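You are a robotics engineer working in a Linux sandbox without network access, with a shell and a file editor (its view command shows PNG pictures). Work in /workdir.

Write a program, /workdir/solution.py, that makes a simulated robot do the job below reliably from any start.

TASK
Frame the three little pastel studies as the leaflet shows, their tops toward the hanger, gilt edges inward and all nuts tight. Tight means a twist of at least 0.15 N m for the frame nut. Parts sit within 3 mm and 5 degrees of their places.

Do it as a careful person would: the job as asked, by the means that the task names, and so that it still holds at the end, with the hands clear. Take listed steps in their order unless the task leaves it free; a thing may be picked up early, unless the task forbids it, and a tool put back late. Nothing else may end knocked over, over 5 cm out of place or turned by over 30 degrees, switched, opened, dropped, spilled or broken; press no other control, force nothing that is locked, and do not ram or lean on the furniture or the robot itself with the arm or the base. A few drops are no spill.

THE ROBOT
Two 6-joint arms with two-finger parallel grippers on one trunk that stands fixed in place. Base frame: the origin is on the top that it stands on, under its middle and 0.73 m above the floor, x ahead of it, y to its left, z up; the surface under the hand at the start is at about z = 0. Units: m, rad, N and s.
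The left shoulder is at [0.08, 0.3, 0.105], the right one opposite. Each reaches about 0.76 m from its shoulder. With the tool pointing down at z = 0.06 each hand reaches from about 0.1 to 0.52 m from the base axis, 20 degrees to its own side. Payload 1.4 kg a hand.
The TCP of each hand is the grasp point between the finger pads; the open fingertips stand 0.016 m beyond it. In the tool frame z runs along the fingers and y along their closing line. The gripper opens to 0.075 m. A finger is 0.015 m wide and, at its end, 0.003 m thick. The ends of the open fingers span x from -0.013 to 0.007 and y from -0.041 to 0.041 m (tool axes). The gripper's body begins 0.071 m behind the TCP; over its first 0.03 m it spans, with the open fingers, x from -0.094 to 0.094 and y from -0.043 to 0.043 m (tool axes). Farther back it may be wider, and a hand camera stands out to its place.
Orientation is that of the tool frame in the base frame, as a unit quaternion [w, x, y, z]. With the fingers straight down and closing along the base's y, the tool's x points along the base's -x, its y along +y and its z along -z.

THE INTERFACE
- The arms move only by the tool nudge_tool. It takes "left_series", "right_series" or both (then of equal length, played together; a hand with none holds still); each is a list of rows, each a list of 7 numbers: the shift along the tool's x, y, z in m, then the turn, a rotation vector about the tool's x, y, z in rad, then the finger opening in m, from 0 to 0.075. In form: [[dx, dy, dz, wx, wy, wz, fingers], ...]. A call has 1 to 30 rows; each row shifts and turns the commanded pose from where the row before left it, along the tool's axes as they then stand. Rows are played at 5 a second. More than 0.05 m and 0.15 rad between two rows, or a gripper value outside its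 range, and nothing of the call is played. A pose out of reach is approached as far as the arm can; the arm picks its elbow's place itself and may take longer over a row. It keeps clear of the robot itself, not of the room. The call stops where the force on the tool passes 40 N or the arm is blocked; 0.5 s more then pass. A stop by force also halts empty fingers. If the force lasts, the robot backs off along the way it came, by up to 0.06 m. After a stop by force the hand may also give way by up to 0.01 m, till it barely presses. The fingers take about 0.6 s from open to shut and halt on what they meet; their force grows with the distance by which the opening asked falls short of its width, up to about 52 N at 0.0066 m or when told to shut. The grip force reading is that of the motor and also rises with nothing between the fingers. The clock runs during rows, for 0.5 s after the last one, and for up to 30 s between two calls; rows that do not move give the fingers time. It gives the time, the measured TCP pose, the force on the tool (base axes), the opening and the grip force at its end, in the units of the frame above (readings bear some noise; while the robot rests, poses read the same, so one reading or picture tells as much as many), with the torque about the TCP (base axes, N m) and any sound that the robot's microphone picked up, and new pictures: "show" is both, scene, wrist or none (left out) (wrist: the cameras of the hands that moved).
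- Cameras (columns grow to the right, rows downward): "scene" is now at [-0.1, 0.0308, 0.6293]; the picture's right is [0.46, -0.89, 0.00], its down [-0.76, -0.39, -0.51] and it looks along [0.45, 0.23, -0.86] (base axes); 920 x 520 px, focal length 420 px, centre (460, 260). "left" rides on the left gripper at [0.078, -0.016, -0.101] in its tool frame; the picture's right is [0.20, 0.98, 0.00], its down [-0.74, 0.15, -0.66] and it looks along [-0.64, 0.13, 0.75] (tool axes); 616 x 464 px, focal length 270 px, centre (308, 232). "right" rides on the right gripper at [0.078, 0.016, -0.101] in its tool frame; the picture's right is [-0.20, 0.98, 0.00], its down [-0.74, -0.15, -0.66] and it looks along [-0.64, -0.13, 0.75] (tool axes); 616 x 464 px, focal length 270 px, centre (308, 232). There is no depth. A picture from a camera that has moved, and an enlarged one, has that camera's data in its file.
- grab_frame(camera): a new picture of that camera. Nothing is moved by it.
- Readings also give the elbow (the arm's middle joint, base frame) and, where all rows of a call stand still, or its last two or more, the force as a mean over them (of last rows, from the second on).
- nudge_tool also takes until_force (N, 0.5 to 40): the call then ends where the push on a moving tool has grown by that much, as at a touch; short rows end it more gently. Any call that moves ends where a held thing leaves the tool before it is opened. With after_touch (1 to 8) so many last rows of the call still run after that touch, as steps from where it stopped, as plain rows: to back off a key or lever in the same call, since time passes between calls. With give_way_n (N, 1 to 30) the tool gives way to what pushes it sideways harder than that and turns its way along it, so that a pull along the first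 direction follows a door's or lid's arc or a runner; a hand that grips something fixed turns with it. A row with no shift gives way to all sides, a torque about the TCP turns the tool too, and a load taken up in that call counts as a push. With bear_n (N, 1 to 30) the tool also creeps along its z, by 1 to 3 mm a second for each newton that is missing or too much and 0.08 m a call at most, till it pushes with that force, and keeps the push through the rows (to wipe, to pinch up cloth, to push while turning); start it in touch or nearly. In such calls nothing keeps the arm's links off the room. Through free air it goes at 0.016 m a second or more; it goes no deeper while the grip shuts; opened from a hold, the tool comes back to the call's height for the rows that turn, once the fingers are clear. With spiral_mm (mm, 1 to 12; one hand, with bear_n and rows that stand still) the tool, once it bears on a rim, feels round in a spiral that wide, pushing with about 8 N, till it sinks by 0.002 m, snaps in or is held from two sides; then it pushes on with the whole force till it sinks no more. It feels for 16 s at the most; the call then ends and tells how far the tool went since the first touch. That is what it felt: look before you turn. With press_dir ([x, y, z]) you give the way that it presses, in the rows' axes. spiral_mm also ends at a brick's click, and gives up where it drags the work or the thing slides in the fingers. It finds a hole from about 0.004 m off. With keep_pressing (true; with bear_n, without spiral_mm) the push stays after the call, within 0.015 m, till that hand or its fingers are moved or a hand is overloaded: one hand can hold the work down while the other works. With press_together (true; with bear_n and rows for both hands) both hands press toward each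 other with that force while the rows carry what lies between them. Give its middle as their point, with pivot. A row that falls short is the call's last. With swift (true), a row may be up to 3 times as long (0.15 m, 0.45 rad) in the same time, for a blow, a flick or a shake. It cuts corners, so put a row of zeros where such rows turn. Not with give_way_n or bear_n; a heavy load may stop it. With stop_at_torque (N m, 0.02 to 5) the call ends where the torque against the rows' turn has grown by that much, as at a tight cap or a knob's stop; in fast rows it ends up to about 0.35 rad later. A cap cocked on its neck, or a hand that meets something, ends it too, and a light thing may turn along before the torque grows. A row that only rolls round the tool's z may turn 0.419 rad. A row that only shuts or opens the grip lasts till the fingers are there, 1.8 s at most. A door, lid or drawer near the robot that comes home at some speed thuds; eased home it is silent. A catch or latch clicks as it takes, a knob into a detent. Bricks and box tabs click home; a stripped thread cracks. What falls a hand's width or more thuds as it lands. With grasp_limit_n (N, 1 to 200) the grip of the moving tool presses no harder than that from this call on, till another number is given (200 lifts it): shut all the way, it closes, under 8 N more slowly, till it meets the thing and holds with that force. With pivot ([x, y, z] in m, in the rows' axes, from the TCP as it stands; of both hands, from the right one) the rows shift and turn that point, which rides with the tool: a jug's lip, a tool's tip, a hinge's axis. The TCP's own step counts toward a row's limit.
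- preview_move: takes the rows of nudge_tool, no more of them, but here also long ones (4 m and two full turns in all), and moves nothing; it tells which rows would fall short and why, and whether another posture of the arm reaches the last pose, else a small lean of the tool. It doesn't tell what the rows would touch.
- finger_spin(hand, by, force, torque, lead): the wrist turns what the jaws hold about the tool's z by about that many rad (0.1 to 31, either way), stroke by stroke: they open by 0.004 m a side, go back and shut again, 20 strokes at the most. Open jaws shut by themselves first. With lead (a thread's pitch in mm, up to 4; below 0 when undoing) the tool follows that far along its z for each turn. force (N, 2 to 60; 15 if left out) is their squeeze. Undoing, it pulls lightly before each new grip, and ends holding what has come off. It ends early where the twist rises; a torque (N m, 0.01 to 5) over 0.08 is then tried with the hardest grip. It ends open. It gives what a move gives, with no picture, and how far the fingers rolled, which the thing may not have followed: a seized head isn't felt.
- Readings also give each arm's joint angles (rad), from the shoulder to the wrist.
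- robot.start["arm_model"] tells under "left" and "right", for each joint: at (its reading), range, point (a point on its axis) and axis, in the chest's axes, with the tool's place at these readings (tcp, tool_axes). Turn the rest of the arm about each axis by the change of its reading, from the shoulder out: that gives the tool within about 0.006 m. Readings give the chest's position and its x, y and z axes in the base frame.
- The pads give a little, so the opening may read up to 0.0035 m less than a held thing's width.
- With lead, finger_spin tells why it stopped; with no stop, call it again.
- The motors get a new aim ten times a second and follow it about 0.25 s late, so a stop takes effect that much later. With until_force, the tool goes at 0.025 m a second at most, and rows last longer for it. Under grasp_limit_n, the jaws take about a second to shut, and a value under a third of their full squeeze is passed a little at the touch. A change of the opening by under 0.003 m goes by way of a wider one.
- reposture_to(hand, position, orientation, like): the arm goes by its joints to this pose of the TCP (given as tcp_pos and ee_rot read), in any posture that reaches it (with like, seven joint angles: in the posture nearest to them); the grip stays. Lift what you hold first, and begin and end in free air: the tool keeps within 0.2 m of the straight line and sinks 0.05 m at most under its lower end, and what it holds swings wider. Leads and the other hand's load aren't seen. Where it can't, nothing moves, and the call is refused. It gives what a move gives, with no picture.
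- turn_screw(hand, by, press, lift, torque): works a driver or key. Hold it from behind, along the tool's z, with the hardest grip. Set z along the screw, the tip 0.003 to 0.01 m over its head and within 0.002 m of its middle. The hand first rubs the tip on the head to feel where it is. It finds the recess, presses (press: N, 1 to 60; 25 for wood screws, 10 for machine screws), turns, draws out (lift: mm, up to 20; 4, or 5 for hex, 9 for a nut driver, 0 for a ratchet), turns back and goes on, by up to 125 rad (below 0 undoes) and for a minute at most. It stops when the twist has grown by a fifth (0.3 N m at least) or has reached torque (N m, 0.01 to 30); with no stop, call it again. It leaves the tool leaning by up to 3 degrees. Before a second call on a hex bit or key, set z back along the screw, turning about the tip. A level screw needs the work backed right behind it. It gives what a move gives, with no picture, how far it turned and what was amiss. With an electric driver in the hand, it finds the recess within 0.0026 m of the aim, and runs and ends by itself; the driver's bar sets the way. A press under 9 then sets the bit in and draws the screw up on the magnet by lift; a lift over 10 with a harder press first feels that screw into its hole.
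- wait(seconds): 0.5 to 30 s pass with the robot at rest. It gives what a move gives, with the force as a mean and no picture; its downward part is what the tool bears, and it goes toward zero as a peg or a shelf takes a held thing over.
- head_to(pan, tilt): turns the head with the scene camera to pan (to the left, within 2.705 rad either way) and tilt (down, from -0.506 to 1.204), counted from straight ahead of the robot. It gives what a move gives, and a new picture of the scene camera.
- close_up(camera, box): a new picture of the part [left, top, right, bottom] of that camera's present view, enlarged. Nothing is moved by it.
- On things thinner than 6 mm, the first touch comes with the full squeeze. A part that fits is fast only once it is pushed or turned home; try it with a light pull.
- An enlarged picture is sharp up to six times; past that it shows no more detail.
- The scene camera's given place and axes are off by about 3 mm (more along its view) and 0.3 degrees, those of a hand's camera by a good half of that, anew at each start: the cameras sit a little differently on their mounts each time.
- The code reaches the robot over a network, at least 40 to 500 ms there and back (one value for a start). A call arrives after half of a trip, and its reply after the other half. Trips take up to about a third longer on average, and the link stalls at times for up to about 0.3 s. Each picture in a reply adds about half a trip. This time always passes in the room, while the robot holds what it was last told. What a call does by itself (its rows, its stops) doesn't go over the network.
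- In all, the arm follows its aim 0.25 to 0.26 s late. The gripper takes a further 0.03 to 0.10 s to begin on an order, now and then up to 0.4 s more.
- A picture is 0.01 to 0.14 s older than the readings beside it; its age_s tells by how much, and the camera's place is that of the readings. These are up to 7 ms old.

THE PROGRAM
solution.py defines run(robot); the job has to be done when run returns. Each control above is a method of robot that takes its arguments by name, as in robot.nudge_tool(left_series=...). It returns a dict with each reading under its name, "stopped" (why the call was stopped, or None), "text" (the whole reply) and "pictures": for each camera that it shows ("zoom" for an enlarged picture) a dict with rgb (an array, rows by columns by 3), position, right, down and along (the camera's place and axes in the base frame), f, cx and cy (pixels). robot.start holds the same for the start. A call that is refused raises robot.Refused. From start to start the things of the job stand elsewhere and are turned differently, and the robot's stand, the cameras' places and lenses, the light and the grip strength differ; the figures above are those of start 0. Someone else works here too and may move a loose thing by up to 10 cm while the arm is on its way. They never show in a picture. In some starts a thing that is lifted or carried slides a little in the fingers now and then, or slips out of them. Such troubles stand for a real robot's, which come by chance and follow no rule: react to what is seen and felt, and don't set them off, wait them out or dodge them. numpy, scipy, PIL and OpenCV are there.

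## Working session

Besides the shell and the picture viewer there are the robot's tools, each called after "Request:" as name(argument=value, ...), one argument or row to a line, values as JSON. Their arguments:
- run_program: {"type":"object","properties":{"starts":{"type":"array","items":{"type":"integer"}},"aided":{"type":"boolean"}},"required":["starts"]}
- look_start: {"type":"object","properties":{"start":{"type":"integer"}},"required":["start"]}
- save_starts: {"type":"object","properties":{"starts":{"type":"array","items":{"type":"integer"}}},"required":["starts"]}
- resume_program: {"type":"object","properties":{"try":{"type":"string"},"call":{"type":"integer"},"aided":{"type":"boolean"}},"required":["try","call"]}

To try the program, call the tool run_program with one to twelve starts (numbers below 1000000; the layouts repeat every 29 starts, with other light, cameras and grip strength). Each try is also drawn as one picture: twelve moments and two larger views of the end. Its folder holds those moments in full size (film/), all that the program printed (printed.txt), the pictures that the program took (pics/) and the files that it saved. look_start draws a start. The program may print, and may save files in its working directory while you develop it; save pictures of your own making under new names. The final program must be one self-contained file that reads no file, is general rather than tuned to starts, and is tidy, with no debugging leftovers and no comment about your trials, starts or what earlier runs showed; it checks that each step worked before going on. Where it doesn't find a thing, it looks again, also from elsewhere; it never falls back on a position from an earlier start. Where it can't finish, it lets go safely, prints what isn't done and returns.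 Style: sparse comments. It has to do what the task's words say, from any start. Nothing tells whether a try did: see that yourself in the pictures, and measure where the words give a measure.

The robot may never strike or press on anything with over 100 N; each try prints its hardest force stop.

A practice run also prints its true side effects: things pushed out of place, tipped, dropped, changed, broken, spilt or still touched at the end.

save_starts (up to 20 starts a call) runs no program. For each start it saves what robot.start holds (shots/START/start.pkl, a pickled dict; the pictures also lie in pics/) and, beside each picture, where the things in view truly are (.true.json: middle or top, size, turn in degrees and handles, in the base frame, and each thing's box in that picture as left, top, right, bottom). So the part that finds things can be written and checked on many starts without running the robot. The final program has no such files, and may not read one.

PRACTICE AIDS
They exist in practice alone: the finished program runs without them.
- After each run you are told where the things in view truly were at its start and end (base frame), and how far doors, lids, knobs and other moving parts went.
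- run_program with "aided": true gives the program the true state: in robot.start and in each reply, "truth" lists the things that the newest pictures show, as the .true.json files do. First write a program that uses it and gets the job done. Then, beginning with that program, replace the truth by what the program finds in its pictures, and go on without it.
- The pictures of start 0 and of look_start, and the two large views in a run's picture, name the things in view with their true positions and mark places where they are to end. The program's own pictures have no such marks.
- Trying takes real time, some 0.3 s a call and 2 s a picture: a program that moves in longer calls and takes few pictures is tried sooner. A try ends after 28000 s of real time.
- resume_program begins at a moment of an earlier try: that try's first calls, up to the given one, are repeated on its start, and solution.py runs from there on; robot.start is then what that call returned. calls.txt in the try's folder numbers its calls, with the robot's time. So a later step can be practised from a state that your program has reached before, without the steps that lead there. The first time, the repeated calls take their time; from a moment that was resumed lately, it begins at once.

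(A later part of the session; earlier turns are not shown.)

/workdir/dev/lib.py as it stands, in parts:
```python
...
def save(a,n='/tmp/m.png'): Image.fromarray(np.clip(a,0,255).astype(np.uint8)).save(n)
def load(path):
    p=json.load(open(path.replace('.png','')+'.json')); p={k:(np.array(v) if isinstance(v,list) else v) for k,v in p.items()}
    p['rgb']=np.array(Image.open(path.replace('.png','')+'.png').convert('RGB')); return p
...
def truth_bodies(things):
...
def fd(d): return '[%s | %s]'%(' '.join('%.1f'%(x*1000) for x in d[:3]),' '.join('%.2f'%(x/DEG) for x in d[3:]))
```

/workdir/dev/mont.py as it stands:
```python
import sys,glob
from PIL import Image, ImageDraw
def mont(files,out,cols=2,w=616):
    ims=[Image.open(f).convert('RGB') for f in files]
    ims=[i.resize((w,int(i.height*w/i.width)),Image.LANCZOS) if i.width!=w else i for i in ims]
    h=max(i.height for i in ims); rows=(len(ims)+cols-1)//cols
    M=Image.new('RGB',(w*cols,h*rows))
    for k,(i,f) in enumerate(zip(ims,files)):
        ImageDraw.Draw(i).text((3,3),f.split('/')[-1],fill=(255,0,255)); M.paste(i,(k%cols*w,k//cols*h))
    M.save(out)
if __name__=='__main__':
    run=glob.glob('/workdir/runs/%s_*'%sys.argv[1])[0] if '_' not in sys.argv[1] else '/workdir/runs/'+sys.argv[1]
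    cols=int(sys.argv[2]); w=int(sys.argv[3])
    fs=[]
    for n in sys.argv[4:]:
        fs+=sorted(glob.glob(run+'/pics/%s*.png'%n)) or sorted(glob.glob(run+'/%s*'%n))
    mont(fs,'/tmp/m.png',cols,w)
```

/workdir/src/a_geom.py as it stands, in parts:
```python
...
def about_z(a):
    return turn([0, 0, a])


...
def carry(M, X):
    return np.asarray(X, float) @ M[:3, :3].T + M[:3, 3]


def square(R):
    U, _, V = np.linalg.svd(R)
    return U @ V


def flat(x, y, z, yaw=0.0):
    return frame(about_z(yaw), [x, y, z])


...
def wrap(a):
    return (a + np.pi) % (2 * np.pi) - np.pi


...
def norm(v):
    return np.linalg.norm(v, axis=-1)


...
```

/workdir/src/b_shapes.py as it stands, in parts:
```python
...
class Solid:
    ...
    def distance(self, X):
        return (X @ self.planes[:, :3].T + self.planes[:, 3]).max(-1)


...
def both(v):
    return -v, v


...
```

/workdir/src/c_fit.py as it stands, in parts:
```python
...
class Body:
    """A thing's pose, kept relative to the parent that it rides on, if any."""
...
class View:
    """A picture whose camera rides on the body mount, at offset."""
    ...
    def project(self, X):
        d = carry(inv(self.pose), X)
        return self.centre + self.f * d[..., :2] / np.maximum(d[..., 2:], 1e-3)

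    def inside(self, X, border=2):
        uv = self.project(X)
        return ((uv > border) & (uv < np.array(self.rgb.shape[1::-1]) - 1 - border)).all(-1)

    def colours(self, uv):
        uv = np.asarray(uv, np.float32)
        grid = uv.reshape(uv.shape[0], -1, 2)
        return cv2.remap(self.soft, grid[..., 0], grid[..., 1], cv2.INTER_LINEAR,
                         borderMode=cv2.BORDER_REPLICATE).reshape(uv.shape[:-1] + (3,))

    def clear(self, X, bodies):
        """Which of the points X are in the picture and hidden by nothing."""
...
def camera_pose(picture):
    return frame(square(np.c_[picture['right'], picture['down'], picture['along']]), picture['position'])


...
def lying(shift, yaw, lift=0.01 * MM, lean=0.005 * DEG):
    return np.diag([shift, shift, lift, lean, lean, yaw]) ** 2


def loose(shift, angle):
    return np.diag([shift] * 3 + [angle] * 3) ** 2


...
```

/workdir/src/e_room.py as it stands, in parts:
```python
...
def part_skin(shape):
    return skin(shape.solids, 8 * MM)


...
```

Request:
run_program(
  starts=[2,3,5,11,14,20,23,27],
  aided=true,
)

```text
start 2: the program ran to its end; ended at 9 s after 6 calls; force stops 0; side effects: none; picture: runs/008_start2/film.png
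truly, at the start (base frame, m): frame back middle [0.515, 0.138, 0.039], turned -177.0 degrees; little hill study middle [0.395, 0.286, 0.017], turned -177.0 degrees; little birch study middle [0.551, 0.293, 0.017], turned -177.0 degrees; little pear study middle [0.473, 0.289, 0.017], turned -177.0 degrees; long spacer middle [0.737, 0.317, 0.018], turned -177.0 degrees; short spacer middle [0.226, 0.056, 0.018], turned -87.0 degrees; long moulding middle [0.335, 0.126, 0.016], turned -87.0 degrees; short moulding middle [0.218, 0.226, 0.016], turned -87.0 degrees; long spacer middle [0.739, 0.269, 0.018], turned -177.0 degrees; short spacer middle [0.171, 0.053, 0.018], turned -87.0 degrees; long moulding middle [0.279, 0.123, 0.016], turned -87.0 degrees; short moulding middle [0.163, 0.223, 0.016], turned -87.0 degrees; glazing sheet middle [0.769, 0.045, 0.036], turned -87.0 degrees; frame nut middle [0.756, 0.22, 0.016], turned -177.0 degrees; frame nut middle [0.696, 0.217, 0.016], turned -177.0 degrees; frame nut middle [0.327, 0.301, 0.016], turned -177.0 degrees
truly, at the end (base frame, m): frame back middle [0.515, 0.138, 0.039], turned -177.0 degrees; little hill study middle [0.395, 0.286, 0.017], turned -177.0 degrees; little birch study middle [0.551, 0.293, 0.017], turned -177.0 degrees; little pear study middle [0.473, 0.289, 0.017], turned -177.0 degrees; long spacer middle [0.737, 0.317, 0.018], turned -177.0 degrees; short spacer middle [0.226, 0.056, 0.018], turned -87.0 degrees; long moulding middle [0.335, 0.126, 0.016], turned -87.0 degrees; short moulding middle [0.218, 0.226, 0.016], turned -87.0 degrees; long spacer middle [0.739, 0.269, 0.018], turned -177.0 degrees; short spacer middle [0.171, 0.053, 0.018], turned -87.0 degrees; long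 moulding middle [0.279, 0.123, 0.016], turned -87.0 degrees; short moulding middle [0.163, 0.223, 0.016], turned -87.0 degrees; glazing sheet middle [0.769, 0.045, 0.036], turned -87.0 degrees; frame nut middle [0.756, 0.22, 0.016], turned -177.0 degrees; frame nut middle [0.696, 0.217, 0.016], turned -177.0 degrees; frame nut middle [0.327, 0.301, 0.016], turned -177.0 degrees
go t 2.0 p [0.3586 0.4633 0.1105] err [ 0.8  1.9 -1.6] [ 0.3 -0.3 -0.1] F [-1.1, -1.2, -0.7] w 0.0749 0.0 q [-0.503  0.443  1.34   1.363  1.567  0.002] None []
go t 4.2 p [0.2472 0.5857 0.1123] err [3.2 1.2 0.2] [ 0.2 -0.1 -0.3] F [-2.8, -4.1, -1.9] w 0.0749 0.1 q [-0.993  0.454  1.318  1.379  1.567  0.007] None []

start 3: the program ran to its end; ended at 6 s after 6 calls; force stops 0; side effects: none; picture: runs/008_start3/film.png
truly, at the start (base frame, m): frame back middle [0.51, 0.138, 0.039], turned -178.0 degrees; little hill study middle [0.393, 0.288, 0.017], turned -178.0 degrees; little birch study middle [0.549, 0.292, 0.017], turned -178.0 degrees; little pear study middle [0.471, 0.29, 0.017], turned -178.0 degrees; long spacer middle [0.735, 0.314, 0.018], turned -178.0 degrees; short spacer middle [0.22, 0.061, 0.018], turned -88.0 degrees; long moulding middle [0.33, 0.129, 0.016], turned -88.0 degrees; short moulding middle [0.215, 0.231, 0.016], turned -88.0 degrees; long spacer middle [0.737, 0.266, 0.018], turned -178.0 degrees; short spacer middle [0.165, 0.059, 0.018], turned -88.0 degrees; long moulding middle [0.274, 0.127, 0.016], turned -88.0 degrees; short moulding middle [0.16, 0.229, 0.016], turned -88.0 degrees; glazing sheet middle [0.763, 0.041, 0.036], turned -88.0 degrees; frame nut middle [0.753, 0.216, 0.016], turned -178.0 degrees; frame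 nut middle [0.693, 0.215, 0.016], turned -178.0 degrees; frame nut middle [0.325, 0.304, 0.016], turned -178.0 degrees
truly, at the end (base frame, m): frame back middle [0.51, 0.138, 0.039], turned -178.0 degrees; little hill study middle [0.393, 0.288, 0.017], turned -178.0 degrees; little birch study middle [0.549, 0.292, 0.017], turned -178.0 degrees; little pear study middle [0.471, 0.29, 0.017], turned -178.0 degrees; long spacer middle [0.735, 0.314, 0.018], turned -178.0 degrees; short spacer middle [0.22, 0.061, 0.018], turned -88.0 degrees; long moulding middle [0.33, 0.129, 0.016], turned -88.0 degrees; short moulding middle [0.215, 0.231, 0.016], turned -88.0 degrees; long spacer middle [0.737, 0.266, 0.018], turned -178.0 degrees; short spacer middle [0.165, 0.059, 0.018], turned -88.0 degrees; long moulding middle [0.274, 0.127, 0.016], turned -88.0 degrees; short moulding middle [0.16, 0.229, 0.016], turned -88.0 degrees; glazing sheet middle [0.763, 0.041, 0.036], turned -88.0 degrees; frame nut middle [0.753, 0.216, 0.016], turned -178.0 degrees; frame nut middle [0.693, 0.215, 0.016], turned -178.0 degrees; frame nut middle [0.325, 0.304, 0.016], turned -178.0 degrees
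go t 2.0 p [0.3538 0.4596 0.1241] err [-0.2  0.6  0.9] [ 0.4 -0.2 -0.1] F [6.1, 3.5, 3.3] w 0.075 0.0 q [-0.499  0.447  1.285  1.44   1.569  0.007] None []
go t 4.0 p [0.242  0.5794 0.1216] err [ 0.2 -1.2 -1.6] [ 0.2 -0.   0.1] F [-4.9, -9.0, -5.9] w 0.075 0.1 q [-0.997  0.447  1.297  1.433  1.566  0.01 ] None []

start 5: the program ran to its end; ended at 6 s after 6 calls; force stops 0; side effects: none; picture: runs/008_start5/film.png
truly, at the start (base frame, m): frame back middle [0.503, 0.122, 0.039], turned 178.0 degrees; little hill study middle [0.395, 0.279, 0.017], turned 178.0 degrees; little birch study middle [0.551, 0.273, 0.017], turned 178.0 degrees; little pear study middle [0.473, 0.276, 0.017], turned 178.0 degrees; long spacer middle [0.739, 0.283, 0.018], turned 178.0 degrees; short spacer middle [0.208, 0.064, 0.018], turned -92.0 degrees; long moulding middle [0.323, 0.124, 0.016], turned -92.0 degrees; short moulding middle [0.215, 0.233, 0.016], turned -92.0 degrees; long spacer middle [0.737, 0.235, 0.018], turned 178.0 degrees; short spacer middle [0.153, 0.066, 0.018], turned -92.0 degrees; long moulding middle [0.267, 0.126, 0.016], turned -92.0 degrees; short moulding middle [0.16, 0.235, 0.016], turned -92.0 degrees; glazing sheet middle [0.749, 0.009, 0.036], turned -92.0 degrees; frame nut middle [0.75, 0.184, 0.016], turned 178.0 degrees; frame nut middle [0.69, 0.186, 0.016], turned 178.0 degrees; frame nut middle [0.329, 0.299, 0.016], turned 178.0 degrees
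truly, at the end (base frame, m): frame back middle [0.503, 0.122, 0.039], turned 178.0 degrees; little hill study middle [0.395, 0.279, 0.017], turned 178.0 degrees; little birch study middle [0.551, 0.273, 0.017], turned 178.0 degrees; little pear study middle [0.473, 0.276, 0.017], turned 178.0 degrees; long spacer middle [0.739, 0.283, 0.018], turned 178.0 degrees; short spacer middle [0.208, 0.064, 0.018], turned -92.0 degrees; long moulding middle [0.323, 0.124, 0.016], turned -92.0 degrees; short moulding middle [0.215, 0.233, 0.016], turned -92.0 degrees; long spacer middle [0.737, 0.235, 0.018], turned 178.0 degrees; short spacer middle [0.153, 0.066, 0.018], turned -92.0 degrees; long moulding middle [0.267, 0.126, 0.016], turned -92.0 degrees; short moulding middle [0.16, 0.235, 0.016], turned -92.0 degrees; glazing sheet middle [0.749, 0.009, 0.036], turned -92.0 degrees; frame nut middle [0.75, 0.184, 0.016], turned 178.0 degrees; frame nut middle [0.69, 0.186, 0.016], turned 178.0 degrees; frame nut middle [0.329, 0.299, 0.016], turned 178.0 degrees
go t 1.8 p [0.3569 0.4613 0.1132] err [-0.3  0.6  1. ] [0.3 0.1 0. ] F [-8.9, -5.4, -3.8] w 0.0749 0.0 q [-0.499  0.445  1.328  1.384  1.569  0.009] None []
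go t 3.8 p [0.2455 0.5839 0.1144] err [1.8 0.3 2.2] [ 0.7 -0.  -0.1] F [3.4, 7.5, 3.3] w 0.0749 0.1 q [-0.993  0.442  1.326  1.381  1.569  0.012] None []

start 11: the program ran to its end; ended at 8 s after 6 calls; force stops 0; side effects: none; picture: runs/008_start11/film.png
truly, at the start (base frame, m): frame back middle [0.521, 0.134, 0.039], turned -179.0 degrees; little hill study middle [0.407, 0.286, 0.017], turned -179.0 degrees; little birch study middle [0.563, 0.288, 0.017], turned -179.0 degrees; little pear study middle [0.485, 0.287, 0.017], turned -179.0 degrees; long spacer middle [0.75, 0.306, 0.018], turned -179.0 degrees; short spacer middle [0.23, 0.062, 0.018], turned -89.0 degrees; long moulding middle [0.341, 0.128, 0.016], turned -89.0 degrees; short moulding middle [0.228, 0.232, 0.016], turned -89.0 degrees; long spacer middle [0.75, 0.258, 0.018], turned -179.0 degrees; short spacer middle [0.175, 0.062, 0.018], turned -89.0 degrees; long moulding middle [0.285, 0.128, 0.016], turned -89.0 degrees; short moulding middle [0.173, 0.232, 0.016], turned -89.0 degrees; glazing sheet middle [0.772, 0.033, 0.036], turned -89.0 degrees; frame nut middle [0.766, 0.208, 0.016], turned -179.0 degrees; frame nut middle [0.706, 0.207, 0.016], turned -179.0 degrees; frame nut middle [0.34, 0.303, 0.016], turned -179.0 degrees
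truly, at the end (base frame, m): frame back middle [0.521, 0.134, 0.039], turned -179.0 degrees; little hill study middle [0.407, 0.286, 0.017], turned -179.0 degrees; little birch study middle [0.563, 0.288, 0.017], turned -179.0 degrees; little pear study middle [0.485, 0.287, 0.017], turned -179.0 degrees; long spacer middle [0.75, 0.306, 0.018], turned -179.0 degrees; short spacer middle [0.23, 0.062, 0.018], turned -89.0 degrees; long moulding middle [0.341, 0.128, 0.016], turned -89.0 degrees; short moulding middle [0.228, 0.232, 0.016], turned -89.0 degrees; long spacer middle [0.75, 0.258, 0.018], turned -179.0 degrees; short spacer middle [0.175, 0.062, 0.018], turned -89.0 degrees; long moulding middle [0.285, 0.128, 0.016], turned -89.0 degrees; short moulding middle [0.173, 0.232, 0.016], turned -89.0 degrees; glazing sheet middle [0.772, 0.033, 0.036], turned -89.0 degrees; frame nut middle [0.766, 0.208, 0.016], turned -179.0 degrees; frame nut middle [0.706, 0.207, 0.016], turned -179.0 degrees; frame nut middle [0.34, 0.303, 0.016], turned -179.0 degrees
go t 1.9 p [0.3568 0.4595 0.1108] err [-0.  -1.2  0.4] [ 0.5 -0.2  0. ] F [-4.2, -2.7, -2.5] w 0.0749 0.2 q [-0.496  0.435  1.353  1.365  1.571  0.014] None []
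go t 4.1 p [0.2439 0.5846 0.1107] err [0.5 1.3 0.3] [ 0.6 -0.1  0.1] F [3.2, 4.8, 1.2] w 0.0749 0.0 q [-0.998  0.44   1.344  1.365  1.571  0.012] None []

start 14: the program ran to its end; ended at 5 s after 6 calls; force stops 0; side effects: none; picture: runs/008_start14/film.png
truly, at the start (base frame, m): frame back middle [0.524, 0.135, 0.039], turned 179.0 degrees; little hill study middle [0.413, 0.29, 0.017], turned 179.0 degrees; little birch study middle [0.569, 0.288, 0.017], turned 179.0 degrees; little pear study middle [0.491, 0.289, 0.017], turned 179.0 degrees; long spacer middle [0.756, 0.302, 0.018], turned 179.0 degrees; short spacer middle [0.231, 0.071, 0.018], turned -91.0 degrees; long moulding middle [0.344, 0.134, 0.016], turned -91.0 degrees; short moulding middle [0.233, 0.241, 0.016], turned -91.0 degrees; long spacer middle [0.756, 0.254, 0.018], turned 179.0 degrees; short spacer middle [0.176, 0.071, 0.018], turned -91.0 degrees; long moulding middle [0.288, 0.135, 0.016], turned -91.0 degrees; short moulding middle [0.178, 0.241, 0.016], turned -91.0 degrees; glazing sheet middle [0.772, 0.028, 0.036], turned -91.0 degrees; frame nut middle [0.77, 0.203, 0.016], turned 179.0 degrees; frame nut middle [0.71, 0.204, 0.016], turned 179.0 degrees; frame nut middle [0.346, 0.309, 0.016], turned 179.0 degrees
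truly, at the end (base frame, m): frame back middle [0.524, 0.135, 0.039], turned 179.0 degrees; little hill study middle [0.413, 0.29, 0.017], turned 179.0 degrees; little birch study middle [0.569, 0.288, 0.017], turned 179.0 degrees; little pear study middle [0.491, 0.289, 0.017], turned 179.0 degrees; long spacer middle [0.756, 0.302, 0.018], turned 179.0 degrees; short spacer middle [0.231, 0.071, 0.018], turned -91.0 degrees; long moulding middle [0.344, 0.134, 0.016], turned -91.0 degrees; short moulding middle [0.233, 0.241, 0.016], turned -91.0 degrees; long spacer middle [0.756, 0.254, 0.018], turned 179.0 degrees; short spacer middle [0.176, 0.071, 0.018], turned -91.0 degrees; long moulding middle [0.288, 0.135, 0.016], turned -91.0 degrees; short moulding middle [0.178, 0.241, 0.016], turned -91.0 degrees; glazing sheet middle [0.772, 0.028, 0.036], turned -91.0 degrees; frame nut middle [0.77, 0.203, 0.016], turned 179.0 degrees; frame nut middle [0.71, 0.204, 0.016], turned 179.0 degrees; frame nut middle [0.346, 0.309, 0.016], turned 179.0 degrees
go t 1.8 p [0.3586 0.4629 0.1129] err [0.7 1.6 1. ] [ 0.4 -0.4 -0.3] F [-3.6, -2.8, -2.2] w 0.075 0.0 q [-0.501  0.445  1.328  1.374  1.566 -0.002] None []
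go t 3.5 p [0.2446 0.5833 0.1128] err [ 0.5 -1.2  0.9] [ 0.3 -0.1 -0.3] F [-2.6, -4.3, -1.7] w 0.075 0.1 q [-0.997  0.442  1.333  1.377  1.566  0.005] None []

start 20: the program ran to its end; ended at 7 s after 6 calls; force stops 0; side effects: none; picture: runs/008_start20/film.png
truly, at the start (base frame, m): frame back middle [0.513, 0.14, 0.039], turned -179.0 degrees; little hill study middle [0.398, 0.293, 0.017], turned -179.0 degrees; little birch study middle [0.554, 0.294, 0.017], turned -179.0 degrees; little pear study middle [0.476, 0.293, 0.017], turned -179.0 degrees; long spacer middle [0.741, 0.312, 0.018], turned -179.0 degrees; short spacer middle [0.221, 0.069, 0.018], turned -89.0 degrees; long moulding middle [0.333, 0.135, 0.016], turned -89.0 degrees; short moulding middle [0.22, 0.239, 0.016], turned -89.0 degrees; long spacer middle [0.742, 0.264, 0.018], turned -179.0 degrees; short spacer middle [0.166, 0.068, 0.018], turned -89.0 degrees; long moulding middle [0.277, 0.134, 0.016], turned -89.0 degrees; short moulding middle [0.165, 0.238, 0.016], turned -89.0 degrees; glazing sheet middle [0.764, 0.039, 0.036], turned -89.0 degrees; frame nut middle [0.757, 0.214, 0.016], turned -179.0 degrees; frame nut middle [0.697, 0.213, 0.016], turned -179.0 degrees; frame nut middle [0.331, 0.31, 0.016], turned -179.0 degrees
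truly, at the end (base frame, m): frame back middle [0.513, 0.14, 0.039], turned -179.0 degrees; little hill study middle [0.398, 0.293, 0.017], turned -179.0 degrees; little birch study middle [0.554, 0.294, 0.017], turned -179.0 degrees; little pear study middle [0.476, 0.293, 0.017], turned -179.0 degrees; long spacer middle [0.741, 0.312, 0.018], turned -179.0 degrees; short spacer middle [0.221, 0.069, 0.018], turned -89.0 degrees; long moulding middle [0.333, 0.135, 0.016], turned -89.0 degrees; short moulding middle [0.22, 0.239, 0.016], turned -89.0 degrees; long spacer middle [0.742, 0.264, 0.018], turned -179.0 degrees; short spacer middle [0.166, 0.068, 0.018], turned -89.0 degrees; long moulding middle [0.277, 0.134, 0.016], turned -89.0 degrees; short moulding middle [0.165, 0.238, 0.016], turned -89.0 degrees; glazing sheet middle [0.764, 0.039, 0.036], turned -89.0 degrees; frame nut middle [0.757, 0.214, 0.016], turned -179.0 degrees; frame nut middle [0.697, 0.213, 0.016], turned -179.0 degrees; frame nut middle [0.331, 0.31, 0.016], turned -179.0 degrees
go t 2.0 p [0.3574 0.4612 0.1128] err [0.5 0.3 0.9] [ 0.2 -0.5 -0.1] F [8.9, 2.5, 1.6] w 0.0749 0.0 q [-0.499  0.442  1.335  1.375  1.566  0.009] None []
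go t 4.0 p [0.2433 0.5827 0.1121] err [-0.1 -0.8  0.2] [ 0.4 -0.2 -0.2] F [-3.4, -4.9, -2.2] w 0.0749 0.1 q [-0.998  0.435  1.347  1.37   1.567  0.01 ] None []

start 23: the program ran to its end; ended at 6 s after 6 calls; force stops 0; side effects: none; picture: runs/008_start23/film.png
truly, at the start (base frame, m): frame back middle [0.51, 0.139, 0.039], turned -179.0 degrees; little hill study middle [0.395, 0.291, 0.017], turned -179.0 degrees; little birch study middle [0.551, 0.293, 0.017], turned -179.0 degrees; little pear study middle [0.473, 0.292, 0.017], turned -179.0 degrees; long spacer middle [0.738, 0.312, 0.018], turned -179.0 degrees; short spacer middle [0.219, 0.066, 0.018], turned -89.0 degrees; long moulding middle [0.33, 0.133, 0.016], turned -89.0 degrees; short moulding middle [0.217, 0.236, 0.016], turned -89.0 degrees; long spacer middle [0.738, 0.264, 0.018], turned -179.0 degrees; short spacer middle [0.164, 0.065, 0.018], turned -89.0 degrees; long moulding middle [0.274, 0.132, 0.016], turned -89.0 degrees; short moulding middle [0.162, 0.235, 0.016], turned -89.0 degrees; glazing sheet middle [0.762, 0.04, 0.036], turned -89.0 degrees; frame nut middle [0.754, 0.214, 0.016], turned -179.0 degrees; frame nut middle [0.694, 0.214, 0.016], turned -179.0 degrees; frame nut middle [0.328, 0.308, 0.016], turned -179.0 degrees
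truly, at the end (base frame, m): frame back middle [0.51, 0.139, 0.039], turned -179.0 degrees; little hill study middle [0.395, 0.291, 0.017], turned -179.0 degrees; little birch study middle [0.551, 0.293, 0.017], turned -179.0 degrees; little pear study middle [0.473, 0.292, 0.017], turned -179.0 degrees; long spacer middle [0.738, 0.312, 0.018], turned -179.0 degrees; short spacer middle [0.219, 0.066, 0.018], turned -89.0 degrees; long moulding middle [0.33, 0.133, 0.016], turned -89.0 degrees; short moulding middle [0.217, 0.236, 0.016], turned -89.0 degrees; long spacer middle [0.738, 0.264, 0.018], turned -179.0 degrees; short spacer middle [0.164, 0.065, 0.018], turned -89.0 degrees; long moulding middle [0.274, 0.132, 0.016], turned -89.0 degrees; short moulding middle [0.162, 0.235, 0.016], turned -89.0 degrees; glazing sheet middle [0.762, 0.04, 0.036], turned -89.0 degrees; frame nut middle [0.754, 0.214, 0.016], turned -179.0 degrees; frame nut middle [0.694, 0.214, 0.016], turned -179.0 degrees; frame nut middle [0.328, 0.308, 0.016], turned -179.0 degrees
go t 1.9 p [0.3583 0.4603 0.115 ] err [ 1.4 -0.5  0.4] [ 0.1  0.1 -0.2] F [-5.3, -2.9, -2.9] w 0.0749 0.0 q [-0.496  0.45   1.314  1.396  1.566  0.007] None []
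go t 3.8 p [0.2449 0.5823 0.1138] err [ 1.3 -1.2 -0.8] [-0.1  0.2 -0.2] F [-2.9, -6.5, -2.0] w 0.0749 0.1 q [-0.993  0.449  1.321  1.393  1.567  0.009] None []

start 27: the program ran to its end; ended at 5 s after 6 calls; force stops 0; side effects: none; picture: runs/008_start27/film.png
truly, at the start (base frame, m): frame back middle [0.514, 0.134, 0.039], turned 179.0 degrees; little hill study middle [0.402, 0.289, 0.017], turned 179.0 degrees; little birch study middle [0.558, 0.288, 0.017], turned 179.0 degrees; little pear study middle [0.48, 0.288, 0.017], turned 179.0 degrees; long spacer middle [0.745, 0.302, 0.018], turned 179.0 degrees; short spacer middle [0.221, 0.069, 0.018], turned -91.0 degrees; long moulding middle [0.334, 0.133, 0.016], turned -91.0 degrees; short moulding middle [0.223, 0.239, 0.016], turned -91.0 degrees; long spacer middle [0.745, 0.254, 0.018], turned 179.0 degrees; short spacer middle [0.166, 0.069, 0.018], turned -91.0 degrees; long moulding middle [0.278, 0.133, 0.016], turned -91.0 degrees; short moulding middle [0.168, 0.239, 0.016], turned -91.0 degrees; glazing sheet middle [0.763, 0.028, 0.036], turned -91.0 degrees; frame nut middle [0.759, 0.203, 0.016], turned 179.0 degrees; frame nut middle [0.699, 0.204, 0.016], turned 179.0 degrees; frame nut middle [0.336, 0.308, 0.016], turned 179.0 degrees
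truly, at the end (base frame, m): frame back middle [0.514, 0.134, 0.039], turned 179.0 degrees; little hill study middle [0.402, 0.289, 0.017], turned 179.0 degrees; little birch study middle [0.558, 0.288, 0.017], turned 179.0 degrees; little pear study middle [0.48, 0.288, 0.017], turned 179.0 degrees; long spacer middle [0.745, 0.302, 0.018], turned 179.0 degrees; short spacer middle [0.221, 0.069, 0.018], turned -91.0 degrees; long moulding middle [0.334, 0.133, 0.016], turned -91.0 degrees; short moulding middle [0.223, 0.239, 0.016], turned -91.0 degrees; long spacer middle [0.745, 0.254, 0.018], turned 179.0 degrees; short spacer middle [0.166, 0.069, 0.018], turned -91.0 degrees; long moulding middle [0.278, 0.133, 0.016], turned -91.0 degrees; short moulding middle [0.168, 0.239, 0.016], turned -91.0 degrees; glazing sheet middle [0.763, 0.028, 0.036], turned -91.0 degrees; frame nut middle [0.759, 0.203, 0.016], turned 179.0 degrees; frame nut middle [0.699, 0.204, 0.016], turned 179.0 degrees; frame nut middle [0.336, 0.308, 0.016], turned 179.0 degrees
go t 1.8 p [0.3577 0.4587 0.1093] err [-0.4 -2.2  0.3] [ 0.3 -0.3 -0.6] F [-4.4, -2.7, -0.5] w 0.075 0.0 q [-0.492  0.433  1.36   1.358  1.564  0.005] None []
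go t 3.5 p [0.2428 0.5854 0.1075] err [-1.8  1.3 -1.5] [ 0.2  0.  -0.2] F [-3.7, -7.5, -1.1] w 0.075 0.0 q [-1.005  0.445  1.351  1.358  1.564 -0.002] None []
```

```bash
cd /workdir/dev; cat > surv.py <<'E'
from lib import *
def surveys():
    for d in sorted(glob.glob('/workdir/runs/008_*')):
        st,log=pickle.load(open(d+'/log.pkl','rb')); s=int(d.split('start')[1])
        t=json.load(open(f'/workdir/shots/{s}/pics/000_scene.true.json'))['things']
        sp=sorted([x['centre'] for x in t if x['name']=='long spacer'],key=lambda c:c[1]); ss=sorted([x['centre'] for x in t if x['name']=='short spacer'])
        v=np.array(sp[0])-np.array(ss[0]); yaw=np.arctan2(v[1],v[0])-np.arctan2(0.271-0.073,0.73-0.155)+0.95*DEG
        for x in t: x['yaw']=round(x['yaw']/90)*90+yaw/DEG
        yield s,st,log,truth_bodies(t)
E
cat > /tmp/a.py <<'E'
import sys; sys.path.insert(0,'/workdir/dev')
from surv import *
T={}; rows=[]
for s,st,log,B in surveys():
    cam=Body(None,camera_pose(log[0])); V=[View(p,cam) for p in log[1:]]
    fit(V,B,B,{cam:loose(4*MM,.4*DEG)},10*MM,500)
    def col(X):
        for v in V:
            if v.inside(X).all(): return v.colours(v.project(X))
    white=np.median(col(carry(B[0].pose,[[x,y,0.012] for x in np.linspace(-.1,.1,9) for y in (-.06,.06)])),0)
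    print(s,white,fd(gap(camera_pose(log[0]),cam.pose)),[round(b.support,2) for b in B])
    ims=[]
    for b in B:
        if b.shape is STUDY:
            X=carry(b.pose,np.array([[[x,y,0.015] for x in np.linspace(.025,-.025,51)] for y in np.linspace(-.042,.042,85)]))
            c=col(X)/white; T.setdefault(b.name,[]).append(c.reshape(5,17,51,3).mean((1,2))); ims.append(c*220)
    rows.append(np.hstack(ims))
for k,v in T.items(): print(k,(np.mean(v,0)*100).round().astype(int).tolist(),np.std(v,0).mean())
save(cv2.resize(np.vstack([np.hstack(rows[:4]),np.hstack(rows[4:])]),None,fx=2,fy=2))
E
python3 /tmp/a.py; python3 mont.py 008_start5 2 700 004 005 006 003; cp /tmp/m.png /tmp/m2.png; python3 /tmp/a.py >/dev/null
```

```text
11 [211.4003 219.5379 209.6798] [-1.1 0.3 0.1 | 0.15 0.01 -0.27] [np.float64(0.93), np.float64(0.92), np.float64(0.97), np.float64(0.95), np.float64(1.0), np.float64(1.0), np.float64(0.96), np.float64(0.89), np.float64(1.0), np.float64(1.0), np.float64(0.97), np.float64(0.89), np.float64(0.78), np.float64(0.75), np.float64(0.76), np.float64(0.83)]
14 [234.6757 232.3934 226.3246] [-1.0 1.9 6.5 | -0.15 0.41 0.25] [np.float64(0.94), np.float64(0.93), np.float64(0.95), np.float64(0.95), np.float64(1.0), np.float64(0.99), np.float64(0.98), np.float64(0.9), np.float64(1.0), np.float64(1.0), np.float64(0.98), np.float64(0.89), np.float64(0.87), np.float64(0.8), np.float64(0.85), np.float64(0.97)]
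2 [254.5131 246.5028 213.6824] [5.2 1.7 -4.0 | -0.30 -0.02 -0.03] [np.float64(0.88), np.float64(0.92), np.float64(0.96), np.float64(0.94), np.float64(0.99), np.float64(1.0), np.float64(0.97), np.float64(0.89), np.float64(0.99), np.float64(1.0), np.float64(0.98), np.float64(0.9), np.float64(0.75), np.float64(0.81), np.float64(0.86), np.float64(0.94)]
20 [209.1037 199.7247 178.4906] [-1.2 -2.5 2.0 | -0.05 0.25 0.31] [np.float64(0.94), np.float64(0.93), np.float64(0.94), np.float64(0.96), np.float64(1.0), np.float64(0.97), np.float64(0.98), np.float64(0.89), np.float64(1.0), np.float64(0.99), np.float64(0.99), np.float64(0.89), np.float64(0.77), np.float64(0.83), np.float64(0.83), np.float64(0.93)]
23 [237.6519 222.9848 198.6295] [-5.7 -2.0 3.5 | 0.45 -0.03 0.01] [np.float64(0.94), np.float64(0.96), np.float64(0.99), np.float64(0.99), np.float64(1.0), np.float64(1.0), np.float64(0.97), np.float64(0.89), np.float64(1.0), np.float64(1.0), np.float64(0.98), np.float64(0.89), np.float64(0.75), np.float64(0.84), np.float64(0.77), np.float64(0.84)]
27 [205.7809 197.7366 181.5907] [3.0 -0.2 -0.5 | 0.11 0.30 0.15] [np.float64(0.95), np.float64(0.99), np.float64(0.98), np.float64(1.0), np.float64(1.0), np.float64(0.99), np.float64(0.97), np.float64(0.89), np.float64(1.0), np.float64(1.0), np.float64(0.98), np.float64(0.89), np.float64(0.9), np.float64(0.82), np.float64(0.87), np.float64(0.82)]
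3 [249.0296 251.9852 241.2641] [-2.1 0.9 -2.1 | 0.21 0.07 -0.11] [np.float64(0.92), np.float64(0.98), np.float64(0.98), np.float64(1.0), np.float64(1.0), np.float64(1.0), np.float64(0.98), np.float64(0.89), np.float64(1.0), np.float64(1.0), np.float64(0.98), np.float64(0.91), np.float64(0.77), np.float64(0.86), np.float64(0.84), np.float64(0.95)]
5 [235.2615 219.4226 199.9787] [-1.6 1.6 -1.6 | 0.06 0.10 -0.12] [np.float64(0.94), np.float64(0.9), np.float64(0.95), np.float64(0.96), np.float64(1.0), np.float64(0.94), np.float64(0.98), np.float64(0.89), np.float64(1.0), np.float64(0.82), np.float64(0.97), np.float64(0.89), np.float64(1.0), np.float64(0.79), np.float64(0.78), np.float64(0.93)]
little hill study [[64, 74, 96], [73, 77, 92], [59, 62, 65], [77, 79, 56], [80, 80, 56]] 0.019478155
little birch study [[100, 84, 54], [101, 84, 52], [80, 72, 56], [69, 62, 56], [80, 57, 42]] 0.013441809
little pear study [[50, 43, 54], [50, 44, 54], [63, 61, 50], [89, 90, 78], [95, 94, 100]] 0.015530488
```

View /tmp/m.png

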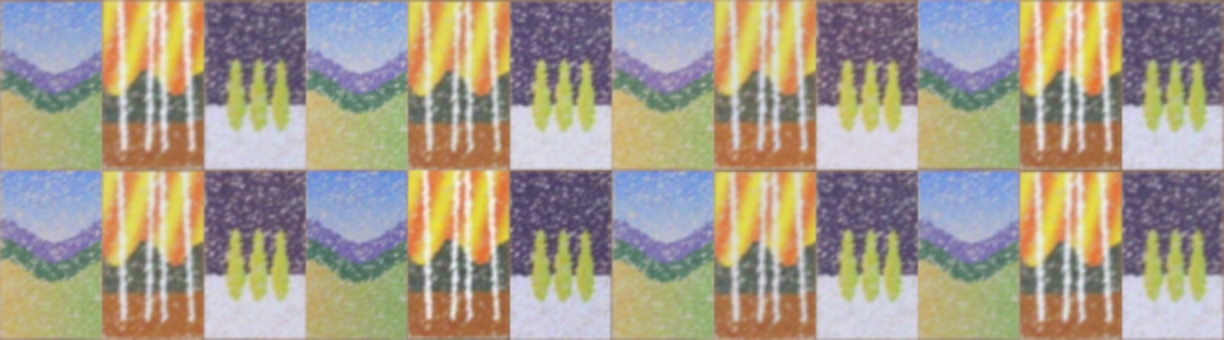

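View /tmp/m2.png

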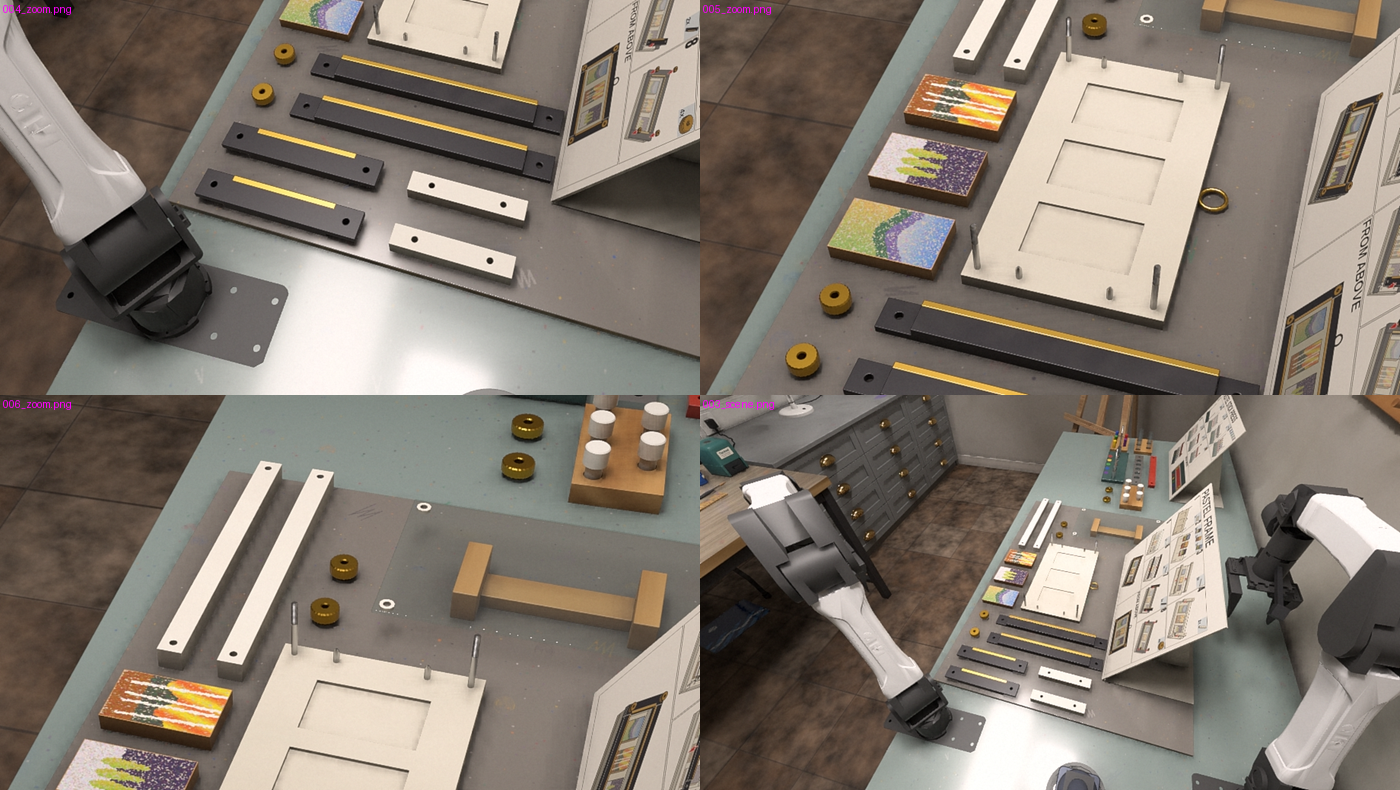

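```bash
cd /workdir; cat > src/f_find.py <<'E'
# ---------------------------------------------------------------- finding parts anywhere on the table

# Mean colours of each study in five bands from its top down, in percent of the back's white.
PAINTINGS = {'hill': [[64, 74, 96], [73, 77, 92], [59, 62, 65], [77, 79, 56], [80, 80, 56]],
             'birch': [[100, 84, 54], [101, 84, 52], [80, 72, 56], [69, 62, 56], [80, 57, 42]],
             'pear': [[50, 43, 54], [50, 44, 54], [63, 61, 50], [89, 90, 78], [95, 94, 100]]}
BANDS = np.array([[[x, y, 15] for x in (-18, -6, 6, 18)] for y in (-34, -17, 0, 17, 34)]) * MM
TABLE = (0.06, 0.9), (-0.18, 0.44)


class Overhead:
    """The views as seen from straight above, level by level."""
    CELL, TURNS, PAD = 2 * MM, 16, 140

    def __init__(self, views, bodies):
        self.views, self.levels, self.maps = views, {}, {}
        self.axes = [np.arange(a, b, self.CELL) for a, b in TABLE]
        self.grid = np.stack(np.meshgrid(*self.axes, indexing='ij'), -1)
        self.bodies = bodies

    def level(self, z):
        """Colours on the plane at height z, and where they are known."""
        if z not in self.levels:
            X = np.dstack([self.grid, np.full(self.grid.shape[:2], z)])
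            rgb, known = np.zeros(X.shape, np.float32), np.zeros(X.shape[:2], bool)
            for view in sorted(self.views, key=lambda v: -v.f):
                new = view.inside(X) & ~known
                rgb[new] = np.mean([view.colours(view.project(X + [a, b, 0])) for a in both(0.5 * MM)
                                    for b in both(0.5 * MM)], 0)[new]
                known |= new
            coarse = X[::2, ::2].reshape(-1, 3)
            open_ = np.any([v.clear(coarse, self.bodies) for v in self.views], 0).reshape(X[::2, ::2].shape[:2])
            self.levels[z] = rgb, known & open_.repeat(2, 0).repeat(2, 1)[:len(X), :X.shape[1]]
        return self.levels[z]

    def edges(self, z, colour, k):
        """Per cell, 0 to 100: how clearly colour rises near it in the direction k."""
        key = z, tuple(colour), k
        if key not in self.maps:
            rgb, known = self.level(z)
            tone, a = rgb @ colour.astype(np.float32), k * 2 * np.pi / self.TURNS
            gx, gy = np.gradient(tone)
            rise = np.maximum(gx * np.cos(a) + gy * np.sin(a) - 0.8 * np.abs(gy * np.cos(a) - gx * np.sin(a)), 0)
            near = cv2.dilate(np.where(known, 100 * rise / (rise + 6), 0).astype(np.uint8), np.ones((3, 3)))
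            self.maps[key] = np.pad(np.where(known, near, 25), self.PAD)
        return self.maps[key]

    def window(self, padded, p):
        i, j = np.rint(p[:2] / self.CELL).astype(int) + self.PAD
        return padded[i:i + self.grid.shape[0], j:j + self.grid.shape[1]]

    def edge_score(self, shape, z, yaw):
        use = shape.colour.any(1) & (np.abs(shape.along[:, 2]) < 0.1) & (shape.n1[:, 2] + shape.n2[:, 2] >= 0)
        use &= (shape.p[:, 2] > 3.5 * MM) | (shape is GLAZING) | (shape is LEAFLET)
        index = np.flatnonzero(use)
        R, total = about_z(yaw), np.zeros(self.grid.shape[:2], np.float32)
        index = index[::len(index) // 90 + 1]
        for i in index:
            inward = R @ shape.inward[i]
            k = int(round(np.arctan2(inward[1], inward[0]) / (2 * np.pi) * self.TURNS)) % self.TURNS
            total += self.window(self.edges(round(z + shape.p[i, 2], 3), shape.colour[i], k), R @ shape.p[i])
        return total / len(index) / 100

    def paint_score(self, name, white, z, yaw):
        key = 'paint', z
        if key not in self.maps:
            rgb = cv2.GaussianBlur(self.level(round(z + STUDY.size[2], 3))[0], (0, 0), 2) * np.float32(100 / white)
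            self.maps[key] = np.pad(rgb, ((self.PAD,) * 2, (self.PAD,) * 2, (0, 0)))
        misfit = 0
        for band, colour in zip(BANDS @ about_z(yaw).T, np.float32(PAINTINGS[name])):
            misfit = misfit + np.square(sum(self.window(self.maps[key], p) for p in band) / len(band) - colour)
        return 1 - np.sqrt(misfit.sum(2) / 15) / 30

    def peaks(self, score, z, step, turns, count):
        """The best poses by score(yaw), no two of them alike."""
        found = []
        for yaw in np.arange(0, turns, step):
            s = score(yaw)
            i, j = np.nonzero((s == cv2.dilate(s, np.ones((7, 7)))) & (s > 0.3))
            found += [(s[i[k], j[k]], *self.grid[i[k], j[k]], yaw) for k in np.argsort(-s[i, j])[:count]]
        kept = []
        for s, x, y, yaw in sorted(found, reverse=True):
            if len(kept) < count and all(np.hypot(x - a, y - b) > 10 * MM or abs(wrap(yaw - c)) > 25 * DEG for a, b, c in kept):
                kept.append((x, y, yaw))
        return [flat(x, y, z, yaw) for x, y, yaw in kept]

    def guesses(self, body, z, white, count):
        shape = body.shape
        if shape is STUDY:
            return self.peaks(lambda yaw: self.paint_score(body.name, white, z, yaw), z, 10 * DEG, 2 * np.pi, count)
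        turns = 0.01 if shape is NUT else np.pi if shape in (LONG_SPACER, SHORT_SPACER, GLAZING) else 2 * np.pi
        return self.peaks(lambda yaw: self.edge_score(shape, z, yaw), z, 8 * MM / shape.size[0], turns, count)


def colour_at(views, X, bodies):
    """The median colour of those points X that some view shows."""
    colours = [v.colours(v.project(X))[v.clear(X, bodies)] for v in views]
    colours = np.vstack(colours)
    return np.median(colours, 0) if len(colours) else None


def overlap(a, b):
    """The share of the smaller body's skin that lies inside the other."""
    a, b = sorted((a, b), key=lambda body: body.shape.size.prod())
    X = carry(inv(b.pose) @ a.pose, part_skin(a.shape))
    return np.any([solid.distance(X) < 1 * MM for solid in b.shape.solids], 0).mean()


def search(overhead, body, others, heights, white=None, count=8):
    """Poses of body that the views bear out, the most convincing first."""
    found = []
    for z in heights:
        for pose in overhead.guesses(body, z, white, count):
            trial = Body(body.shape, pose, body.name)
            if any(overlap(trial, b) > 0.3 for b in others):
                continue
            reach = (14 if body.shape in (STUDY, LEAFLET) else 6) * MM
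            fit(overhead.views, [trial], others + [trial], {trial: lying(reach / 2, reach / body.shape.size[0], 1.5 * MM)},
                reach, 300)
            if trial.support > 0.6 and trial.seen > 0.12 * body.shape.weight.sum():
                found.append(trial)
    return sorted(found, key=lambda b: -b.support * b.seen / (b.seen + 10))
E
cat > dev/t_find.py <<'E'
from surv import *
import sys
for s,st,log,B in surveys():
    if len(sys.argv)>1 and str(s) not in sys.argv[1:]: continue
    t0=time.time()
    cam=Body(None,camera_pose(log[0])); V=[View(p,cam) for p in log[1:]]
    W=Overhead([View(log[0],cam)],[])
    c=search(W,Body(LEAFLET,None),[],[MAT-1*MM]); print(s,'leaflet',[(fmt(b.pose),round(b.support,2)) for b in c],round(time.time()-t0,1))
    known=[c[0]]; O=Overhead(V,known[:]); white=None
    for shape,name,n,z in [(BACK,'',1,MAT),(LONG_SPACER,'',2,MAT),(LONG_MOULDING,'',2,MAT),(SHORT_MOULDING,'',2,MAT),(SHORT_SPACER,'',2,MAT),(STUDY,'hill',1,MAT),(STUDY,'birch',1,MAT),(STUDY,'pear',1,MAT),(GLAZING,'',1,MAT+26*MM),(NUT,'',4,MAT)]:
        t0=time.time()
        c=search(O,Body(shape,None,name),known,[z],white,count=14 if shape in (NUT,SHORT_SPACER,SHORT_MOULDING) else 8); got=[];rest=[]
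        for b in c:
            if any(overlap(b,g)>0.3 for g in got): 
                if not any(norm(b.pose[:3,3]-g.pose[:3,3])<0.003 for g in got): rest.append('(%.2f)'%b.support)
                continue
            if len(got)<n: got.append(b)
            else: rest.append('%.2f'%b.support)
        known+=got
        if shape is BACK: white=colour_at(V,carry(got[0].pose,[[x,y,0.012] for x in np.linspace(-.1,.1,9) for y in (-.06,.06)]),known)
        def err(b):
            d=min((gap(t.pose,b.pose) for t in B if t.shape is shape),key=lambda d:norm(d[:3])); return '%.0fmm %.0f° s%.2f n%.0f'%(norm(d[:3])*1e3,d[5]/DEG,b.support,b.seen)
        print('  ',shape.name,name,[err(b) for b in got],rest,'%.1fs'%(time.time()-t0))
E
cd dev; python3 t_find.py 5 2 14
```

```text
14 leaflet [('[467.4 -12.8 8.9 | yaw -0.69 lean 0.00]', np.float64(1.0)), ('[467.9 -13.0 8.6 | yaw -0.70 lean 0.00]', np.float64(1.0)), ('[529.9 -15.0 8.3 | yaw -1.37 lean 0.00]', np.float64(0.63)), ('[504.5 -18.3 7.7 | yaw -3.15 lean 0.00]', np.float64(0.6))] 1.4
   back  ['5mm -0° s0.94 n615'] [] 1.4s
   long spacer  ['6mm -0° s1.00 n155', '6mm -0° s1.00 n151'] ['(0.80)', '(0.79)', '(0.73)', '(0.73)'] 0.7s
   long moulding  ['7mm -0° s0.98 n474', '7mm -0° s0.98 n375'] [] 1.3s
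   short moulding  ['7mm -0° s0.91 n159', '6mm -0° s0.89 n144'] ['0.63', '0.62', '0.62', '0.62', '0.62', '0.60'] 0.8s
   short spacer  ['5mm 180° s1.00 n72', '5mm 180° s1.00 n70'] [] 0.3s
   study hill ['6mm -0° s0.93 n114'] ['(0.84)'] 0.5s
   study birch ['6mm -0° s0.95 n153'] ['(0.65)', '0.64'] 0.5s
   study pear ['6mm -0° s0.96 n140'] [] 0.5s
   glazing  ['6mm 180° s1.00 n67'] ['0.65', '0.63'] 0.9s
   nut  ['51mm -179° s0.91 n54', '6mm -179° s0.91 n51', '7mm -179° s0.88 n43', '7mm -179° s0.85 n25'] [] 0.1s
2 leaflet [('[461.2 -10.8 10.4 | yaw 3.34 lean 0.00]', np.float64(0.86)), ('[461.7 -11.0 10.0 | yaw 3.38 lean 0.00]', np.float64(0.85)), ('[475.7 -12.6 8.5 | yaw 2.65 lean 0.00]', np.float64(0.73))] 1.4
   back  ['9mm -0° s0.94 n617'] [] 1.4s
   long spacer  ['5mm -0° s1.00 n162', '5mm -0° s1.00 n159'] ['(0.80)', '(0.79)', '(0.75)', '(0.73)'] 0.7s
   long moulding  ['5mm -0° s0.97 n468', '6mm -0° s0.98 n323'] ['(0.88)', '(0.84)'] 1.2s
   short moulding  ['6mm -0° s0.89 n146', '5mm -0° s0.89 n142'] [] 0.7s
   short spacer  ['5mm 180° s1.00 n73', '4mm 180° s1.00 n70'] [] 0.3s
   study hill ['6mm -0° s0.93 n125'] ['(0.74)'] 0.5s
   study birch ['6mm -0° s0.96 n153'] ['(0.68)', '0.68'] 0.4s
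   study pear ['6mm -0° s0.95 n112'] [] 0.5s
   glazing  ['5mm 180° s1.00 n98'] ['0.68'] 0.8s
   nut  ['5mm 177° s0.98 n52', '58mm 177° s0.95 n56', '4mm 177° s0.91 n48', '3mm 177° s0.85 n25'] [] 0.1s
5 leaflet [('[444.5 -22.8 10.2 | yaw -1.43 lean 0.00]', np.float64(0.98)), ('[445.1 -23.0 9.7 | yaw -1.36 lean 0.00]', np.float64(0.97)), ('[457.9 -24.7 8.8 | yaw -2.01 lean 0.00]', np.float64(0.91))] 1.4
   back  ['4mm 0° s0.95 n615'] [] 1.3s
   long spacer  ['3mm 0° s1.00 n166', '3mm 0° s1.00 n162'] ['(0.81)', '(0.81)', '(0.81)', '(0.80)'] 0.7s
   long moulding  ['5mm 0° s0.98 n441', '4mm 0° s0.98 n313'] ['(0.74)', '(0.72)'] 1.2s
   short moulding  ['3mm 0° s0.89 n141', '3mm 0° s0.88 n145'] [] 0.6s
   short spacer  ['5mm -180° s1.00 n73', '5mm -180° s1.00 n71'] [] 0.3s
   study hill ['4mm 0° s0.91 n123'] [] 0.5s
   study birch ['4mm 0° s0.96 n153'] ['(0.64)', '(0.61)'] 0.5s
   study pear ['4mm 0° s0.96 n113'] [] 0.4s
   glazing  ['4mm 180° s1.00 n74'] ['1.00', '0.66'] 0.7s
   nut  ['4mm -178° s0.97 n52', '52mm -178° s0.95 n55', '6mm -178° s0.85 n49', '5mm -178° s0.80 n25'] [] 0.1s
```

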